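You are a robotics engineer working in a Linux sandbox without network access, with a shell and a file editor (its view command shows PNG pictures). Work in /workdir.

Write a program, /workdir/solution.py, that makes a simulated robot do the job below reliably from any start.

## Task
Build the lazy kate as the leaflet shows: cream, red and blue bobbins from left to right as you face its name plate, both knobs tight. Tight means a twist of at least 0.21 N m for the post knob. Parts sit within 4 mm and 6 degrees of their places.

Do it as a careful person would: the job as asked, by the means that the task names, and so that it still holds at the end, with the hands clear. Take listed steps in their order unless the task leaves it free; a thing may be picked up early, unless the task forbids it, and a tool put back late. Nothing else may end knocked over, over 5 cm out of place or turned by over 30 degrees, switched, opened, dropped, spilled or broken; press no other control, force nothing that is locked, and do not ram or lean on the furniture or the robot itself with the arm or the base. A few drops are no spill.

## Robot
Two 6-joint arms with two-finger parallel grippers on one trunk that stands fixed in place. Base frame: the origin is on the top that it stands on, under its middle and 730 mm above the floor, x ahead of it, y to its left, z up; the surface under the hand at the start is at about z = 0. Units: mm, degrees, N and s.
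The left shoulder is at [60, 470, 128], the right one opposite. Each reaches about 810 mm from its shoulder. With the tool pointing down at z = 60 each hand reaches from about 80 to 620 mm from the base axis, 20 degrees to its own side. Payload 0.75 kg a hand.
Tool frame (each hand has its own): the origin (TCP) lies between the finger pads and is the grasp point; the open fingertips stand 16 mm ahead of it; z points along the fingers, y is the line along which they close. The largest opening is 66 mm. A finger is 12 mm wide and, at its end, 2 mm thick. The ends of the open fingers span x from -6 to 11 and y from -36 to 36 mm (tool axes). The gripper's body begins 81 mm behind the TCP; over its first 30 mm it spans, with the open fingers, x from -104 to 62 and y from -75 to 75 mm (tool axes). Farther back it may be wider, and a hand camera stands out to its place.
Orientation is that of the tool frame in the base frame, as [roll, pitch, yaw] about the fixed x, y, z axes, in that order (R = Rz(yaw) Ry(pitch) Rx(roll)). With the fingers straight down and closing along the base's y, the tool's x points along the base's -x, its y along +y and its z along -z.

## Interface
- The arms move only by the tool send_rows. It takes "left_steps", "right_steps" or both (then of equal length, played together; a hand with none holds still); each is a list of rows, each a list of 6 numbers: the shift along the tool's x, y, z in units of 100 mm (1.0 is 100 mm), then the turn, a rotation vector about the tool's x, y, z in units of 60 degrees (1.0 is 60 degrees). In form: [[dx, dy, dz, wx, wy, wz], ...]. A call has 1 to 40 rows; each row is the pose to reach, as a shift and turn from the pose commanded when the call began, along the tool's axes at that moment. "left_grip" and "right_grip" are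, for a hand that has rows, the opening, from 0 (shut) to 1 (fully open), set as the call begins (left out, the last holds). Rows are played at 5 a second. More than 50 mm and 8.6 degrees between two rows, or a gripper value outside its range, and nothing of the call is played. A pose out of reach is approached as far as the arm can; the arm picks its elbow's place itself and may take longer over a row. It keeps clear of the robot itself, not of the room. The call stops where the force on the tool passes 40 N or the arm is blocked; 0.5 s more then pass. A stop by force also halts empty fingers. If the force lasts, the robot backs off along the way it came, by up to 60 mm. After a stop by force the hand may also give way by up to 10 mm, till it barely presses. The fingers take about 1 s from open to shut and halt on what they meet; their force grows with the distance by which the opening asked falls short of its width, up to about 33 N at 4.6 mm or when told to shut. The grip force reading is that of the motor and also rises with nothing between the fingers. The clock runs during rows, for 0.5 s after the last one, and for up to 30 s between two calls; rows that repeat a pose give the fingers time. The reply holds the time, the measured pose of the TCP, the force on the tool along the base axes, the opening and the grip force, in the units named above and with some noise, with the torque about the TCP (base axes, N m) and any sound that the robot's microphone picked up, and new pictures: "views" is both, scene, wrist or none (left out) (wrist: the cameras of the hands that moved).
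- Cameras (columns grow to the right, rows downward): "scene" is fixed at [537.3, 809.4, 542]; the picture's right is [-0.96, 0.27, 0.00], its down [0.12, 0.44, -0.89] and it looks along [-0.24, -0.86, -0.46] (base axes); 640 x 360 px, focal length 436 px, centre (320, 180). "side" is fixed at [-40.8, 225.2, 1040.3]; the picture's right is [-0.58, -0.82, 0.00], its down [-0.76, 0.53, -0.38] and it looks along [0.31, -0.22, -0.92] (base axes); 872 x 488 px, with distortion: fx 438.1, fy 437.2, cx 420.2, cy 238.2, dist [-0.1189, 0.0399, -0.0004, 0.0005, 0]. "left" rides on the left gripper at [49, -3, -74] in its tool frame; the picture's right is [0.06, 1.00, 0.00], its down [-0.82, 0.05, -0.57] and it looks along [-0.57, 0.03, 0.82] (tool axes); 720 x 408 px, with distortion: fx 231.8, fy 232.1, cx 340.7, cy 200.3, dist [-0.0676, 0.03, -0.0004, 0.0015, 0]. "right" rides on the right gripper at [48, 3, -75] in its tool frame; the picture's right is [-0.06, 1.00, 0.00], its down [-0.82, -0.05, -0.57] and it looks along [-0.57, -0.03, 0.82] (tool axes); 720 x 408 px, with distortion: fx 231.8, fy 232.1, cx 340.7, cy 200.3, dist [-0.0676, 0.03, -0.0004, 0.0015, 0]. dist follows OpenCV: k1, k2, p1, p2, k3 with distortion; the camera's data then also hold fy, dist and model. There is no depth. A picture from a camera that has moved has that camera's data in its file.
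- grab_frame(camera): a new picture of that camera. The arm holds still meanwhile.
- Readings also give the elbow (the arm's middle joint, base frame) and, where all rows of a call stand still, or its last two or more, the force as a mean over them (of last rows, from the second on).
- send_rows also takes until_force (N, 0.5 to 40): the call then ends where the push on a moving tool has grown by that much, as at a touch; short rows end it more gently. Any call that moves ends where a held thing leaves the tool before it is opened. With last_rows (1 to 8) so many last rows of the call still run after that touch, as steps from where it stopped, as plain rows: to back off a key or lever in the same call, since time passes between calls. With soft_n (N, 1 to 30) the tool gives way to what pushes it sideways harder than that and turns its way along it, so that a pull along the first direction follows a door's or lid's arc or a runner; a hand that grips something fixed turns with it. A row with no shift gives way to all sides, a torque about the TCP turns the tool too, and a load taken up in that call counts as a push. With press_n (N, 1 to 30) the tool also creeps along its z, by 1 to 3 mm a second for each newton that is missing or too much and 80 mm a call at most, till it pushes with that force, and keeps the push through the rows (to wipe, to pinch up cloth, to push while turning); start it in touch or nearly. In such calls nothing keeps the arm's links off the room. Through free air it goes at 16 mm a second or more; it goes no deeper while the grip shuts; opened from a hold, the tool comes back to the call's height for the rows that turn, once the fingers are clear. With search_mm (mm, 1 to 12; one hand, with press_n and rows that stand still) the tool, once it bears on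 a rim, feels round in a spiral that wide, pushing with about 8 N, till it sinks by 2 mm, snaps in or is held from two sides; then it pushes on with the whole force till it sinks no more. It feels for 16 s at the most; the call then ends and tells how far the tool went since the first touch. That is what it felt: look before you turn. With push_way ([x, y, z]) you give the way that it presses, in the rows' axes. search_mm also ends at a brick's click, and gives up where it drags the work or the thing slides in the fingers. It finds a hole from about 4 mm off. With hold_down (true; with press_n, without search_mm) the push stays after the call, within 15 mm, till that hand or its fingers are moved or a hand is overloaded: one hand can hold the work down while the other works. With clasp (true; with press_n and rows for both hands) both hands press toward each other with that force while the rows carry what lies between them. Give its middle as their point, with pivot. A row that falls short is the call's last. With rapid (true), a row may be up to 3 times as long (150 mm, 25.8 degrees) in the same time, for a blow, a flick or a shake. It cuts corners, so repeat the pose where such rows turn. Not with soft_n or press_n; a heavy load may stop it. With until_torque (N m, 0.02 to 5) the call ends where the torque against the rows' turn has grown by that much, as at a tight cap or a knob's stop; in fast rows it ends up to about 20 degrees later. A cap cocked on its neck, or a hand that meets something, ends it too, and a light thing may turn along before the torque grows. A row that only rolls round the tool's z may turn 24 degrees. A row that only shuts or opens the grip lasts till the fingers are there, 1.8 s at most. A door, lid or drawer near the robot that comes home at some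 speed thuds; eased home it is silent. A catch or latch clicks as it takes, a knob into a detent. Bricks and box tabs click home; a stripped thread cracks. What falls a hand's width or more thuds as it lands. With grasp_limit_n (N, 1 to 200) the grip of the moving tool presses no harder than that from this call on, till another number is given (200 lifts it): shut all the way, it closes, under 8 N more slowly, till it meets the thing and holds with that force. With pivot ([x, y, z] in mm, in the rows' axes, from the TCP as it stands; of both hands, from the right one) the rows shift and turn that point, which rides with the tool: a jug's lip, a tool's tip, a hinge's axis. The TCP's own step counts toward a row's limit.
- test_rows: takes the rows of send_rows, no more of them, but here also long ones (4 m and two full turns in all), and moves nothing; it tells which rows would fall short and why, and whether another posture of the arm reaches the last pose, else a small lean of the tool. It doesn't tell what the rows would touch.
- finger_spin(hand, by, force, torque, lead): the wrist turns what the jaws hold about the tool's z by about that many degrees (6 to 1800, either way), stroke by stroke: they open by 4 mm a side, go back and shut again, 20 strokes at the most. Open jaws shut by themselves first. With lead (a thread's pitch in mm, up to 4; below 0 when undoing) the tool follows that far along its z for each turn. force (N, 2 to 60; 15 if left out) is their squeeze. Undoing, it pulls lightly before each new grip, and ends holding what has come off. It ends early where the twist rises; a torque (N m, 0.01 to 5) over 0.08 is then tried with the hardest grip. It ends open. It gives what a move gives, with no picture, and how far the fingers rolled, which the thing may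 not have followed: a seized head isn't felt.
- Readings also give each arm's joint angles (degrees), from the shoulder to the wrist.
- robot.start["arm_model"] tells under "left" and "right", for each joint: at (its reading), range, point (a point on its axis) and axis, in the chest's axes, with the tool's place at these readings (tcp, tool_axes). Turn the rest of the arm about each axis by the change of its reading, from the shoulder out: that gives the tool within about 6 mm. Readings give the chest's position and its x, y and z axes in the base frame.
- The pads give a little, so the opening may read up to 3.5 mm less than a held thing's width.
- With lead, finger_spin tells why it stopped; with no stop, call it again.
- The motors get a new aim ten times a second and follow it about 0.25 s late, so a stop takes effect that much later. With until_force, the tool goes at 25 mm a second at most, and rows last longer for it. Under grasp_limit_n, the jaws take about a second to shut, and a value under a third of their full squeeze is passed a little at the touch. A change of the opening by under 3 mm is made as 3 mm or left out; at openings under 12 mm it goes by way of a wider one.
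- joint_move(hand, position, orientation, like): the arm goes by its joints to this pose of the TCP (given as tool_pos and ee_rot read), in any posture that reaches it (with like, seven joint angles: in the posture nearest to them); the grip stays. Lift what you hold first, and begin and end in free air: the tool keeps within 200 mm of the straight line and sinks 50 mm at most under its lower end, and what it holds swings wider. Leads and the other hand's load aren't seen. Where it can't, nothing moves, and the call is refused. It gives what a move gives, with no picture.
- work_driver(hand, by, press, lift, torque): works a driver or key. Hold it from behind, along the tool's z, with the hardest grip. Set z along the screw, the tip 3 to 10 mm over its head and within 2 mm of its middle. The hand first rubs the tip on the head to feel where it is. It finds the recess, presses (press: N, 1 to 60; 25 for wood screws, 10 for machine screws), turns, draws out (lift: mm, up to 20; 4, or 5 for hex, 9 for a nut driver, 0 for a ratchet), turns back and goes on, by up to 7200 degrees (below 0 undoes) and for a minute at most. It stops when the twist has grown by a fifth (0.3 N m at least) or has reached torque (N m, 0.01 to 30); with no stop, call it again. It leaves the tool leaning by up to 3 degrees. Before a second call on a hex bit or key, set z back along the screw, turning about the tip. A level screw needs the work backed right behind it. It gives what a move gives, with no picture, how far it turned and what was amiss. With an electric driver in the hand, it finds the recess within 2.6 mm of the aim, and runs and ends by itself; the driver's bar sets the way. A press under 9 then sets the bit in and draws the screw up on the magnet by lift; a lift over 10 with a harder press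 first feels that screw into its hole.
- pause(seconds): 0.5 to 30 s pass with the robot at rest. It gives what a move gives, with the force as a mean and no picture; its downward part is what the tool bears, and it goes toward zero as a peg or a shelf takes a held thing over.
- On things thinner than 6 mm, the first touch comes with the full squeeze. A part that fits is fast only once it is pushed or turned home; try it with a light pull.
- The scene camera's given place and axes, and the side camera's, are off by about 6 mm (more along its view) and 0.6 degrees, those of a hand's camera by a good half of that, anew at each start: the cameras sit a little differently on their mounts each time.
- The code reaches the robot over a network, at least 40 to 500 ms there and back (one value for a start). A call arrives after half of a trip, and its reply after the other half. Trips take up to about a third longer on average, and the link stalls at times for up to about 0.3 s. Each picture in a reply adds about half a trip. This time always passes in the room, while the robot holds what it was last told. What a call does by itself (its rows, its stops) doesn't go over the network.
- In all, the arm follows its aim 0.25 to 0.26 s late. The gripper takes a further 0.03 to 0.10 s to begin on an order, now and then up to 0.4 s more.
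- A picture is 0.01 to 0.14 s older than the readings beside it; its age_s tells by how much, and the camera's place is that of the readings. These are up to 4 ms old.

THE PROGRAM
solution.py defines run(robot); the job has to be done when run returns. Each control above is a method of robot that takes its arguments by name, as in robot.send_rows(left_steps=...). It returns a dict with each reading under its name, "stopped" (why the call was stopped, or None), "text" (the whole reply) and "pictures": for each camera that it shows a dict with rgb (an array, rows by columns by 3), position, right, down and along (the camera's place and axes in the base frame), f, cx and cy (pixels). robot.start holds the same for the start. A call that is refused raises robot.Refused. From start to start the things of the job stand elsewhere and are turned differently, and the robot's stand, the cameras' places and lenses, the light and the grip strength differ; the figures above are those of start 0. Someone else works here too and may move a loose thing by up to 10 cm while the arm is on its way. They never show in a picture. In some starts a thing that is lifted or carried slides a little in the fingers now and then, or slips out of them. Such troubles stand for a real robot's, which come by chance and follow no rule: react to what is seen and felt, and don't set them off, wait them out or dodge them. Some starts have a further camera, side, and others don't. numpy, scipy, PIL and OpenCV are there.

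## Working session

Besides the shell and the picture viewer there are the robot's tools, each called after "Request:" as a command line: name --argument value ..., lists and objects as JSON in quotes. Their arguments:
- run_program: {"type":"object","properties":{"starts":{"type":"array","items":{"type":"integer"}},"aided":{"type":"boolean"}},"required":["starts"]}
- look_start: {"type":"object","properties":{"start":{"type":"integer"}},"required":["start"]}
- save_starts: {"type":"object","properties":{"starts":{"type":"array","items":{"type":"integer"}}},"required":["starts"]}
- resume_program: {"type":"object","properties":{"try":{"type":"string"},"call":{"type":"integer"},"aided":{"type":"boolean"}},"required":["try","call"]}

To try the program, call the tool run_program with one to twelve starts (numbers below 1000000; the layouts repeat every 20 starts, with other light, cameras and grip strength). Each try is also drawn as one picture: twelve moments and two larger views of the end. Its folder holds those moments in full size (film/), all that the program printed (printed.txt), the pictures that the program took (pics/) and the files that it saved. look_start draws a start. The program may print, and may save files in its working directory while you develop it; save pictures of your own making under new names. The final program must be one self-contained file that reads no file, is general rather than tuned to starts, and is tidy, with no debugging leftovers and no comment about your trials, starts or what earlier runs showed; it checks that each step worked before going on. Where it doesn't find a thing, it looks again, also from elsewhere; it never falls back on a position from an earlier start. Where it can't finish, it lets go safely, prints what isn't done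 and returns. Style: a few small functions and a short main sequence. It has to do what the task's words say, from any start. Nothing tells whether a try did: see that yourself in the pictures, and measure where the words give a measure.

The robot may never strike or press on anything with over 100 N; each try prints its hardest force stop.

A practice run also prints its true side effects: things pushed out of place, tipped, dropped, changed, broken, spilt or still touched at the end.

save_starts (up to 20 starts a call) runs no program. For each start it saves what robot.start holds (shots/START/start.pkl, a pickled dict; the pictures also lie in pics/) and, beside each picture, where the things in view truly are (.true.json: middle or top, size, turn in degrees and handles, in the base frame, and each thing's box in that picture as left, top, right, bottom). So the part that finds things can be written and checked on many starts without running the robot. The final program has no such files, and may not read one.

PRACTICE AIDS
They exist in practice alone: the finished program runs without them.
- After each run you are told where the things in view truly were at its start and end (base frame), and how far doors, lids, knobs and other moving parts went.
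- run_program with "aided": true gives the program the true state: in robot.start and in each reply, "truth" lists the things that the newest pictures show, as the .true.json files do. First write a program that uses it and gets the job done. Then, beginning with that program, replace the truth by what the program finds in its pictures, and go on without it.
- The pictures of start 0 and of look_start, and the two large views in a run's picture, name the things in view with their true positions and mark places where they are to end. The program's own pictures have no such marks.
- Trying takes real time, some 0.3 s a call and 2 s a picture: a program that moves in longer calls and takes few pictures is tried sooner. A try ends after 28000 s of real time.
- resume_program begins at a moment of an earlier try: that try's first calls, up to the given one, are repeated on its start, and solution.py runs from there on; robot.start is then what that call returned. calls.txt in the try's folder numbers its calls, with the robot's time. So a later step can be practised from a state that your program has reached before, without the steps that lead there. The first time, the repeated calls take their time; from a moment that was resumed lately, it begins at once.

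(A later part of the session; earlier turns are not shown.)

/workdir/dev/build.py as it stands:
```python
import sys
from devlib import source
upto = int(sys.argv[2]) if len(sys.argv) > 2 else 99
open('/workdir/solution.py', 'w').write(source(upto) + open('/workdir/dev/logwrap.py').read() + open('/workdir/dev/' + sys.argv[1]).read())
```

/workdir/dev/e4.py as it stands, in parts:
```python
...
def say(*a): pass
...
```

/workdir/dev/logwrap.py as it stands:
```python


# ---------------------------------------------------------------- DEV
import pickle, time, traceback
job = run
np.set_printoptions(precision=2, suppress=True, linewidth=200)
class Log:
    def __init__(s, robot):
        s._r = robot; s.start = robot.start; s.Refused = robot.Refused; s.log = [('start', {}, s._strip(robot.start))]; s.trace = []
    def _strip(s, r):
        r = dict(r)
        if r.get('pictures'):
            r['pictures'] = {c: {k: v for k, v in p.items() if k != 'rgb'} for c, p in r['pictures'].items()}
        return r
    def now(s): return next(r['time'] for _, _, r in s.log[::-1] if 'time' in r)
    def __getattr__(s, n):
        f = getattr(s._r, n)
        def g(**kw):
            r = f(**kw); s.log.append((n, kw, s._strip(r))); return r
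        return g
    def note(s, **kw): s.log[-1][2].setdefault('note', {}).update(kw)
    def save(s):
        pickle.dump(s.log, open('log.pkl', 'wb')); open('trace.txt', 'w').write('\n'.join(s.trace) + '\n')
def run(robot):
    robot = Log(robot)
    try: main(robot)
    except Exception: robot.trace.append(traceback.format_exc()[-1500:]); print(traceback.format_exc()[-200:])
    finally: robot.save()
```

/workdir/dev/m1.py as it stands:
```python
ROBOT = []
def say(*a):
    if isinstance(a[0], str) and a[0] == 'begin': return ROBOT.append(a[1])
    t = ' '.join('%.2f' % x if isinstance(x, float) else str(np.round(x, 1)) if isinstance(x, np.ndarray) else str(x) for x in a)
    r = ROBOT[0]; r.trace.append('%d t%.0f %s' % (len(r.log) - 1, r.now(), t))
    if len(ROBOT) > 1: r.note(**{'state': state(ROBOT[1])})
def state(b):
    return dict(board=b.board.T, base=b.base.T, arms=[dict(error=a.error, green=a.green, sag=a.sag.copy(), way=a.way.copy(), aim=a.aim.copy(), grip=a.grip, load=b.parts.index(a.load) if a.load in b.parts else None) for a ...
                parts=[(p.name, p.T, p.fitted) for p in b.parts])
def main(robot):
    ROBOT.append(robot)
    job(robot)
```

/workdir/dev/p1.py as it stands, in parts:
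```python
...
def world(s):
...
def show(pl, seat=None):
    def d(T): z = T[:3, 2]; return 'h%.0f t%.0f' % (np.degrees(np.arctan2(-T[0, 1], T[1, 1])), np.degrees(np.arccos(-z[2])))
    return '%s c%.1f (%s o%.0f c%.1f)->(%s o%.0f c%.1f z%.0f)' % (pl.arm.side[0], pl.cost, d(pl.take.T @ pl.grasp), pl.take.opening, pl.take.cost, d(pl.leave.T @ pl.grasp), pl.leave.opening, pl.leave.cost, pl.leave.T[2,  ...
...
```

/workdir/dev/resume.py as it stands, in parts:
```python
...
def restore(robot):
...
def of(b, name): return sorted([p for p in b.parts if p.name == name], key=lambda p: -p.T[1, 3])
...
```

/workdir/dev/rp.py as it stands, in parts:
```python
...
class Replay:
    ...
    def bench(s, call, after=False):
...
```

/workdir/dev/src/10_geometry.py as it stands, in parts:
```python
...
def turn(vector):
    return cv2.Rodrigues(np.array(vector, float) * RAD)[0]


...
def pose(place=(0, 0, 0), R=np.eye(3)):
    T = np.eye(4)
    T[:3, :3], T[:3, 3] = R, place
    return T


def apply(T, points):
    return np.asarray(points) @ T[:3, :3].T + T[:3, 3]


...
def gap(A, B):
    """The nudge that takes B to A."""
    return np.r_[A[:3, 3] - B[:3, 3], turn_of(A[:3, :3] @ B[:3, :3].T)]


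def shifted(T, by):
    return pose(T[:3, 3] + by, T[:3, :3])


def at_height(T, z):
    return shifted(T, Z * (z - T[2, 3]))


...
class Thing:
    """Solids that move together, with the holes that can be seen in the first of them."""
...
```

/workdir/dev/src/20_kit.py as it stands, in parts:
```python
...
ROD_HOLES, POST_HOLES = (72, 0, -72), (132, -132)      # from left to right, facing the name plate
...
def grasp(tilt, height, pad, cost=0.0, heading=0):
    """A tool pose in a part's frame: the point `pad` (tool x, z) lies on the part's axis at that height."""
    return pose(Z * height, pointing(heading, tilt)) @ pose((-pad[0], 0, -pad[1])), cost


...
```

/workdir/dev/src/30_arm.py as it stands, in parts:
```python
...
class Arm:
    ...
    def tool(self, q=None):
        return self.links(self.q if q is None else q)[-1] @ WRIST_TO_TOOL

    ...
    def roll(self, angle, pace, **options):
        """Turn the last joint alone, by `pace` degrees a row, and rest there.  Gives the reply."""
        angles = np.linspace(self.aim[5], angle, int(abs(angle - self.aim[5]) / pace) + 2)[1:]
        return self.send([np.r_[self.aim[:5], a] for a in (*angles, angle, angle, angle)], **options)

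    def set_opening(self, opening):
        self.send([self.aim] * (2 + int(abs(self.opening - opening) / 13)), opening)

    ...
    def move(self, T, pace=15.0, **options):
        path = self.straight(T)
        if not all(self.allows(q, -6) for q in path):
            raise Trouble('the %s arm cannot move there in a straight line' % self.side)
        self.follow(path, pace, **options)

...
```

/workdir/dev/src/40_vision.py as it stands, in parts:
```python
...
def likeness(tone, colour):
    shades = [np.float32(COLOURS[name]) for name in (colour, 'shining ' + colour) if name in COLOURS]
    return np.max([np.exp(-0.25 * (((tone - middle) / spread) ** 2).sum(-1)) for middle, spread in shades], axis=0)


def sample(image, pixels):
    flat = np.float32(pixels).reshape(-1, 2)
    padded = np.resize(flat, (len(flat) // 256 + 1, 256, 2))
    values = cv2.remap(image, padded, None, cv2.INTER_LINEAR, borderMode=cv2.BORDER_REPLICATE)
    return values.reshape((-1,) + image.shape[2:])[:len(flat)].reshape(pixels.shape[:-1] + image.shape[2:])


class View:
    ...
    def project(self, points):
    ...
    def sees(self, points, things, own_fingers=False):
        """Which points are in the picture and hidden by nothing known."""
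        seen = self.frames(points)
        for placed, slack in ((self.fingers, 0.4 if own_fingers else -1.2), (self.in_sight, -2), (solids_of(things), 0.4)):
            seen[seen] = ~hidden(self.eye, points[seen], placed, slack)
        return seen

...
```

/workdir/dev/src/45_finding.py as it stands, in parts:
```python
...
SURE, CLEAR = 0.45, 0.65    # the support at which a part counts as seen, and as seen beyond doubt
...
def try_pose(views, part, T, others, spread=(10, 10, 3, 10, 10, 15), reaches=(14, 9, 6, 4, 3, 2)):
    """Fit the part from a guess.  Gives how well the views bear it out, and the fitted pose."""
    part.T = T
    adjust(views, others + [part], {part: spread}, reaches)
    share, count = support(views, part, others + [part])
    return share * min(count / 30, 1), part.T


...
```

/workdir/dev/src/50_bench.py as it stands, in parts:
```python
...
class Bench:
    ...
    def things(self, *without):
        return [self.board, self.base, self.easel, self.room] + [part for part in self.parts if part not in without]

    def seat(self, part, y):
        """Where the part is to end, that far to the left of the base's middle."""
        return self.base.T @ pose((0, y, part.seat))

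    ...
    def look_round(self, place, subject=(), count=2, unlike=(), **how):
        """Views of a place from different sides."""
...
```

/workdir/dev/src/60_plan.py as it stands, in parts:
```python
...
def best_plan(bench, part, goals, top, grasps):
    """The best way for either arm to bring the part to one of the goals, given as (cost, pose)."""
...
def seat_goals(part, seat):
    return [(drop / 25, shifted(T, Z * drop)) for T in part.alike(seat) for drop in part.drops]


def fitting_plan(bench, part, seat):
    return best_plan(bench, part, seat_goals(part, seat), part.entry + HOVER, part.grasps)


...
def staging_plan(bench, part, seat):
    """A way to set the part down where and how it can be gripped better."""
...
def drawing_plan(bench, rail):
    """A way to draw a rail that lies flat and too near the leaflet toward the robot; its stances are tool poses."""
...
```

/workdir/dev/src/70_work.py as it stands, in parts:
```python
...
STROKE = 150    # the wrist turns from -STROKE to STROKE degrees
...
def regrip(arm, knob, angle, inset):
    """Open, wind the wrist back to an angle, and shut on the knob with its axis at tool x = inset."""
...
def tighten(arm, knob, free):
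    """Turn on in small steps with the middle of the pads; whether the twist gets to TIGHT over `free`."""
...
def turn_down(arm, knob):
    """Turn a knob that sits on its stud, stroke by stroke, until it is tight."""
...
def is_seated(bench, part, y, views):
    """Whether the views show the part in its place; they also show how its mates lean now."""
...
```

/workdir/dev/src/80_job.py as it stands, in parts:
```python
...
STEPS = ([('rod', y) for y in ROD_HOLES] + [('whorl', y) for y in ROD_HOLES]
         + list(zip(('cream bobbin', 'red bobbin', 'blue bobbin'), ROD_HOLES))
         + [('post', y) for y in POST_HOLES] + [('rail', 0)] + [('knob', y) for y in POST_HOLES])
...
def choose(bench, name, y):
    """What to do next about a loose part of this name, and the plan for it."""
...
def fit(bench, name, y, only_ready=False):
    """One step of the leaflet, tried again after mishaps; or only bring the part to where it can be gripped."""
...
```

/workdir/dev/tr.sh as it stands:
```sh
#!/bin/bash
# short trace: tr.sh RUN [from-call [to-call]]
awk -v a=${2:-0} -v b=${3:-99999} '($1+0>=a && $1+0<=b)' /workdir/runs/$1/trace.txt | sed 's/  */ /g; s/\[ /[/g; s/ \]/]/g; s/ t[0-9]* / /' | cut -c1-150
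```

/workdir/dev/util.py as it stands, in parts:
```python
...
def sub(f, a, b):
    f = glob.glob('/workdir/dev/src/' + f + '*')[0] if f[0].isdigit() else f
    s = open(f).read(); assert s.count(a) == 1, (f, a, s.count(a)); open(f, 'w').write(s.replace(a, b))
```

```bash
cd /workdir/dev; export OMP_NUM_THREADS=1; cat > ed.py <<'E'
from util import sub
sub('20', '''    drops = (0,)                # how far above its seat it may be let go
''', '''    drops = (0,)                # how far above its seat it may be let go
    skin = np.zeros((0, 3))     # points whose colour tells it from parts of the same shape
''')
sub('20', '''    grasps = [grasp(tilt, 22, (4, 6),''', '''    skin = np.array([turn(Z * angle) @ (27, 0, z) for angle in range(0, 360, 20) for z in (-30, -15, 0, 15, 30)])
    grasps = [grasp(tilt, 22, (4, 6),''')
sub('45', '''def try_lying(views, part, R, place, others, reaches):
    """Fit a part that lies loose; a fit that floats or sinks into something counts for less."""
''', '''def colouring(views, part, others):
    """From 0 to 1: how plainly the part's skin, where the views show it, has the part's own colour."""
    points = apply(part.T, part.skin)
    shown = [likeness(sample(view.tone, view.project(seen)), part.colour)
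             for view in views if len(points) and len(seen := points[view.sees(points, others + [part])])]
    return min(np.concatenate(shown).mean() / 0.25, 1) if shown else 1


def try_lying(views, part, R, place, others, reaches):
    """Fit a part that lies loose; a fit that floats, sinks into something or has the wrong colour counts for less."""
''')
sub('45', "    return share / (1 + (air / 7) ** 2) *", "    return share * colouring(views, part, others) / (1 + (air / 7) ** 2) *")
sub('50', "part.views = self.look_round(part.T[:3, 3], [part], slopes=(50, 70))", "part.views = self.look_round(part.T[:3, 3], [part], slopes=(50, 70), lenience=0.25)")
sub('50', '''    def look(self, arm, lenience=0.25):''', '''    def ready_for(self, part):
        """The bench as it will be once the steps before this part's are done."""
        later, loose = copy.copy(self), [each for each in self.parts if not each.fitted]
        later.parts = list(self.parts)
        for name, y in itertools.takewhile(lambda step: step[0] != part.name, STEPS):
            if each := next((each for each in loose if each.name == name), None):
                loose.remove(each)
                later.parts[self.parts.index(each)] = Thing(name, each.solids, T=self.seat(each, y))
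        return later

    def look(self, arm, lenience=0.25):''')
sub('10', "import heapq\n", "import copy\nimport heapq\n")
steps = '''STEPS = ([('rod', y) for y in ROD_HOLES] + [('whorl', y) for y in ROD_HOLES]
         + list(zip(('cream bobbin', 'red bobbin', 'blue bobbin'), ROD_HOLES))
         + [('post', y) for y in POST_HOLES] + [('rail', 0)] + [('knob', y) for y in POST_HOLES])
'''
sub('80', steps + '\n\n', '')
sub('20', "STANDS = {", steps + "STANDS = {")
sub('60', "    return best_plan(bench, part, seat_goals(part, seat)", "    return best_plan(bench.ready_for(part), part, seat_goals(part, seat)")
sub('60', "if beyond < -10 or", "if beyond < 8 or")
sub('80', '''def choose(bench, name, y):
    """What to do next about a loose part of this name, and the plan for it."""
''', '''def choose(bench, name, y):
    """What to do next about a loose part of this name, and the plan for it; a cramped grasp comes last."""
''')
sub('80', '''    if plans := [plan for part in parts if (plan := fitting_plan(bench, part, bench.seat(part, y)))]:
        return pick_up, min(plans, key=lambda plan: plan.cost)
    for part in parts:
        if name == 'rail' and (plan := drawing_plan(bench, part)):
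            return draw_nearer, plan
        if plan := staging_plan(bench, part, bench.seat(part, y)):
            return restage, plan
''', '''    plans = [plan for part in parts if (plan := fitting_plan(bench, part, bench.seat(part, y)))]
    direct = min(plans, key=lambda plan: plan.cost, default=None)
    if direct and (direct.take.cost < CRAMPED or direct.part.restaged > 1):
        return pick_up, direct
    for part in parts:
        if (plan := staging_plan(bench, part, bench.seat(part, y))) and plan.take.cost < CRAMPED and plan.grasp ... :
            pass
''')
E
sed -i '/^sub(.80., ...def choose/,$d' ed.py; python3 ed.py; grep -n "def choose" -A18 src/80_job.py | head -5; cat > t17.py <<'E'
from p1 import *
for s in map(int, sys.argv[1:]):
    b = world(s); r = [p for p in b.parts if p.name == 'rail'][0]; t = time.time()
    for k in range(3):
        act, pl = choose(b, 'rail', 0)
        print(s, r.T[:3, 3], act.__name__, pl.grasp is not None and (show(pl), pl.leave.T[:3, 3].round(), pl.grasp[:3, 3].round()), '%.0fs' % (time.time() - t))
        if act is pick_up: break
        r.T = pl.leave.T if act is restage else shifted(r.T, gap(pl.leave.T, pl.take.T)[:3] * 0.94)
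E
python3 t17.py 0 1 3 4 6 7 8 9 12 13 17 | sed 's/array//g; s/  */ /g'
```

```text
15:def choose(bench, name, y):
16-    """What to do next about a loose part of this name, and the plan for it."""
17-    parts = sorted((part for part in bench.parts if part.name == name and not part.fitted),
18-                   key=lambda part: norm((part.T - bench.seat(part, y))[:2, 3]))
19-    if plans := [plan for part in parts if (plan := fitting_plan(bench, part, bench.seat(part, y)))]:
0 [ 455. -220. 16.] pick_up ('r c0.7 (h86 t20 o44 c0.6)->(h90 t20 o44 c0.1 z160)', ([305., 20., 160.]), ([ 0., 1., 13.])) 0s
1 [459. 96. 16.] pick_up ('l c2.3 (h-96 t15 o44 c2.0)->(h-90 t10 o44 c0.1 z160)', ([305., 20., 160.]), ([ 0., 2., 12.])) 0s
3 [463. 29. 19.] pick_up ('r c1.7 (h68 t31 o44 c1.2)->(h90 t30 o44 c0.2 z160)', ([305., 20., 160.]), ([-0., -1., 13.])) 0s
4 [491. 249. 16.] pick_up ('l c4.3 (h-89 t30 o44 c3.9)->(h-90 t30 o44 c0.2 z160)', ([305., 20., 160.]), ([-0., -1., 13.])) 0s
6 [506. -72. 14.] restage ('r c6.0 (h90 t31 o44 c1.7)->(h90 t30 o44 c1.0 z16)', ([ 275., -290., 16.]), ([ -0., -127., 13.])) 1s
6 [ 275. -290. 16.] pick_up ('r c0.6 (h90 t20 o44 c0.4)->(h90 t20 o44 c0.2 z160)', ([305., 70., 160.]), ([ 0., 1., 13.])) 1s
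7 [489. 54. 16.] draw_nearer False 0s
7 [455.29 56.95 16. ] pick_up ('l c1.8 (h-95 t6 o44 c1.2)->(h-90 t0 o44 c0.1 z160)', ([305., 20., 160.]), ([ 0., 4., 12.])) 0s
8 [409. 23. 20.] pick_up ('r c4.4 (h93 t29 o44 c3.9)->(h90 t30 o44 c0.2 z160)', ([305., 20., 160.]), ([-0., -1., 13.])) 0s
9 [464. -9. 19.] draw_nearer False 0s
9 [443.56 -5.87 19. ] pick_up ('r c4.1 (h81 t18 o44 c3.9)->(h90 t20 o44 c0.1 z160)', ([305., 20., 160.]), ([ 0., 1., 13.])) 0s
12 [ 467. -222. 16.] pick_up ('r c2.6 (h82 t23 o44 c2.4)->(h90 t20 o44 c0.2 z160)', ([305., -80., 160.]), ([ 0., 1., 13.])) 0s
13 [416. -13. 20.] pick_up ('r c0.4 (h98 t20 o44 c0.3)->(h90 t20 o44 c0.1 z160)', ([305., 20., 160.]), ([ 0., 1., 13.])) 0s
17 [486. 115. 16.] draw_nearer False 0s
17 [454.98 115.54 16. ] restage ('l c3.7 (h-91 t12 o44 c1.4)->(h90 t10 o44 c0.4 z16)', ([335., 380., 16.]), ([ 0., 72., 12.])) 4s
17 [335. 380. 16.] pick_up ('l c0.6 (h-90 t20 o44 c0.4)->(h-90 t20 o44 c0.2 z160)', ([305., 20., 160.]), ([ 0., 1., 13.])) 4s
```

```bash
cd /workdir/dev; export OMP_NUM_THREADS=1; cat > ed.py <<'E'
from util import sub
sub('50', "slopes=(50, 70), lenience=0.25)", "slopes=(50, 70), lenience=part.lenience)")
sub('20', '''    skin = np.zeros((0, 3)) ''', '''    lenience = 0.0              # how far its edges count from nearby where their colour seems wrong
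    skin = np.zeros((0, 3)) ''')
sub('20', "width, seat, entry, onto, reversible = 27.0, 175.5, 188.5, 'post', False", "width, seat, entry, onto, reversible, lenience = 27.0, 175.5, 188.5, 'post', False, 0.25")
sub('80', '''def choose(bench, name, y):
    """What to do next about a loose part of this name, and the plan for it."""
''', '''def choose(bench, name, y, bound=99):
    """What to do next about a loose part of this name, and the plan for it; over the bound, it is rather moved first."""
''')
sub('80', '''    if plans := [plan for part in parts if (plan := fitting_plan(bench, part, bench.seat(part, y)))]:
        return pick_up, min(plans, key=lambda plan: plan.cost)
''', '''    plans = sorted(filter(None, (fitting_plan(bench, part, bench.seat(part, y)) for part in parts)), key=lambda plan: plan.cost)
    if plans and plans[0].cost < bound:
        return pick_up, plans[0]
''')
sub('80', '''            return restage, plan
''', '''            return restage, plan
    if plans:
        return pick_up, plans[0]
''')
sub('80', '''    for _ in range(20):''', '''    for attempt in range(20):''')
sub('80', "choose(bench, name, y)\n", "choose(bench, name, y, 5.5 if only_ready and attempt < 3 else 99)\n")
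sub('70', '''    miss = gap(tool, arm.tool())
    arm.set_opening(0)
    say('grip', miss, arm.opening)
''', '''    miss = gap(tool, arm.tool())[:3]
    if norm(miss) > 3:
        arm.move(shifted(tool, miss * min(1, 6 / norm(miss))), 5, touching=True)
    left = gap(tool, arm.tool())[:3]
    arm.set_opening(0)
    say('grip', miss, left, arm.opening)
''')
sub('70', '''def regrip(arm, knob, angle, inset):
    """Open, wind the wrist back to an angle, and shut on the knob with its axis at tool x = inset."""
    arm.set_opening(45)
    arm.roll(angle, 20)
''', '''def regrip(bench, arm, knob, angle, inset):
    """Open, wind the wrist back to an angle, see where the knob is, and shut on it with its axis at tool x = inset."""
    arm.set_opening(45)
    arm.roll(angle, 20)
    before = knob.T
    share, T = try_pose([bench.look(arm)], knob, before, bench.things(knob), (3, 3, 2, 0.3, 0.3, 0.1), (12, 8, 5, 3, 2))
    knob.T = T if share > SURE else before
    say('regrip', share, gap(T, before)[:3], T[2, 3])
''')
sub('70', "def tighten(arm, knob, free):", "def tighten(bench, arm, knob, free):")
sub('70', "regrip(arm, knob, -30, 4.5)", "regrip(bench, arm, knob, -30, 4)")
sub('70', "def turn_down(arm, knob):", "def turn_down(bench, arm, knob):")
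sub('70', "regrip(arm, knob, -STROKE, 0)", "regrip(bench, arm, knob, -STROKE, 0.5)")
sub('70', "3 if inset else 2)", "3)")
sub('70', "elif tighten(arm, knob,", "elif tighten(bench, arm, knob,")
sub('70', '''    arm.load, knob.T = None, goal
    turn_down(arm, knob)
''', '''    arm.load, knob.T = None, at_height(goal, knob.T[2, 3])
    turn_down(bench, arm, knob)
''')
sub('70', '''    arm.move(over, 8)
    turn_down(arm, knob)
''', '''    arm.move(over, 8)
    turn_down(bench, arm, knob)
''')
E
python3 ed.py; cat > k.py <<'E'
def main(robot):
    b = restore(robot); arm = b.arms[0]
    post = of(b, 'post')[0]; knob = min(of(b, 'knob'), key=lambda k: norm((k.T - post.T)[:2, 3]))
    arm.load = None; knob.T = pose(np.r_[apply(post.T, Z * 77)[:2] + (2, -2), 177.5])
    turn_down(b, arm, knob)
    say(is_seated(b, knob, 132, [b.look(each) for each in b.arms]))
    fit(b, 'knob', -132)
E
python3 resume.py 012_start48 492 k.py
```

```text
resume at 492
```

Request:
resume_program --try "012_start48" --call 492

```text
start 48: the program ran to its end; ended at 1154 s after 134 calls; force stops 0; side effects: none; picture: runs/019_start48/film.png
truly, at the start (base frame, mm): steel rod middle [395.0, -205.0, 86.0], turned -90.0 degrees; brake whorl middle [175.0, -183.0, 14.0], turned -59.0 degrees; cream yarn bobbin middle [320.0, 275.0, 55.0], turned -18.0 degrees; steel rod middle [395.0, -265.0, 86.0], turned -90.0 degrees; brake whorl middle [312.0, -177.0, 14.0], turned -58.0 degrees; red yarn bobbin middle [404.0, 240.0, 55.0], turned -107.0 degrees; steel rod middle [395.0, -325.0, 86.0], turned -90.0 degrees; brake whorl middle [399.0, -388.0, 14.0], turned 125.0 degrees; blue yarn bobbin middle [425.0, 362.0, 55.0], turned -132.0 degrees; post middle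 [225.0, 250.0, 91.0], turned -90.0 degrees; post middle [225.0, -210.0, 91.0], turned -90.0 degrees; top rail middle [409.0, 23.0, 20.0], turned 93.0 degrees; post knob middle [202.0, 355.0, 18.0], turned -54.0 degrees; post knob middle [321.0, -406.0, 18.0], turned 59.0 degrees; lazy kate base middle [305.0, 20.0, 26.0], turned -90.0 degrees; lazy kate kit board middle [335.0, 20.0, 19.0], turned -90.0 degrees
truly, at the end (base frame, mm): steel rod middle [305.0, -52.0, 93.0], turned -74.0 degrees; cream yarn bobbin middle [305.0, 91.0, 98.0], turned -31.0 degrees; steel rod middle [305.0, 20.0, 93.0], turned -59.0 degrees; red yarn bobbin middle [305.0, 20.0, 98.0], turned -140.0 degrees; steel rod middle [305.0, 92.0, 93.0], turned -45.0 degrees; blue yarn bobbin middle [304.0, -52.0, 98.0], turned -149.0 degrees; post middle [305.0, 152.0, 100.0], turned -92.0 degrees; post middle [305.0, -112.0, 100.0], turned -92.0 degrees; top rail middle [305.0, 20.0, 159.0], turned 90.0 degrees; post knob middle [305.0, 152.0, 175.0], turned -79.0 degrees; post knob middle [305.0, -112.0, 175.0], turned 80.0 degrees
```

```bash
cd /workdir/dev; ./tr.sh 019_start48 | grep -v "measure\|watch"
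```

```text
0 restored
3 regrip 0.64 [-2.5 2.4 -2.2] 175.32
5 stroke 62.70 -19.07 27.00 [1.1 0.9 10.8]
8 regrip 0.66 [1.6 -0.9 -2.1] 173.20
27 tighten [16. 22. 21. 24. 19.9 19. 13. 10. 1. -7. 11. 26. 26. 30. 30.1] 4.00 25.10 [-2.3 -1.4 0.8] [2.2 -0.2 14.4]
31 seated 0.72 [0.2 0.3 -0.9 0.3 0.3 -0.] [array([0.2, 0.4])]
31 True
32 PLAN knob pick_up right 0.02 [322.2 -406.5 17.] [305.9 -112.4 175.5]
34 confirm knob 0.73 63 [0.2 -0.7 -0.2 0.4 0.9 0.3]
37 grip [-0.1 0.3 -1.6] [-0.1 0.3 -1.6] 27.00
60 on stud [-1.1 -1. 6.7]
62 started [-0.9 -1.9 6.5]
65 regrip 0.60 [-0.1 -0.5 0.4] 182.38
69 stroke 149.42 2.97 25.10 [0.8 0.1 3.7]
72 regrip 0.64 [-0. 0.7 -1.4] 181.02
75 stroke 149.40 2.01 26.20 [-0. -1.3 5.6]
78 regrip 0.67 [-0.2 0.3 -1.1] 179.90
80 stroke 149.41 5.01 26.20 [0.1 -1.5 7.5]
83 regrip 0.66 [0.9 0.1 0.2] 180.07
88 stroke 149.55 -1.01 25.10 [0.2 -1.3 6.]
91 regrip 0.62 [-0.6 -0.8 -2.1] 177.99
95 stroke 149.17 5.03 27.00 [0.2 -1.4 8.8]
98 regrip 0.63 [-0.1 0.3 -1.] 176.96
103 stroke 149.60 4.02 25.10 [2.2 0. 10.6]
106 regrip 0.66 [0.1 -0.1 -1.] 175.95
111 stroke 85.89 2.00 25.10 [-0.5 -0.4 10.4]
114 regrip 0.61 [-0.2 -1.2 -0.9] 175.06
128 tighten [20. 19. 12. 8. -13. 2. 16.9 25.1 31.1 31.9] 4.00 25.10 [1.8 -0.3 0.1] [5.2 -1. 13.4]
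132 seated 0.68 [0.2 -1.5 -1.3 -0. -0.2 -0.] [array([0.1, -1.])]
```

```bash
cd /workdir/dev; python3 build.py m1.py; wc -l src/*.py; ls /workdir
```

```text
  193 src/10_geometry.py
  158 src/20_kit.py
  198 src/30_arm.py
  251 src/40_vision.py
   87 src/45_finding.py
  240 src/50_bench.py
  141 src/60_plan.py
  316 src/70_work.py
  112 src/80_job.py
 1696 total
dev
pics
runs
shots
solution.py
start0
```

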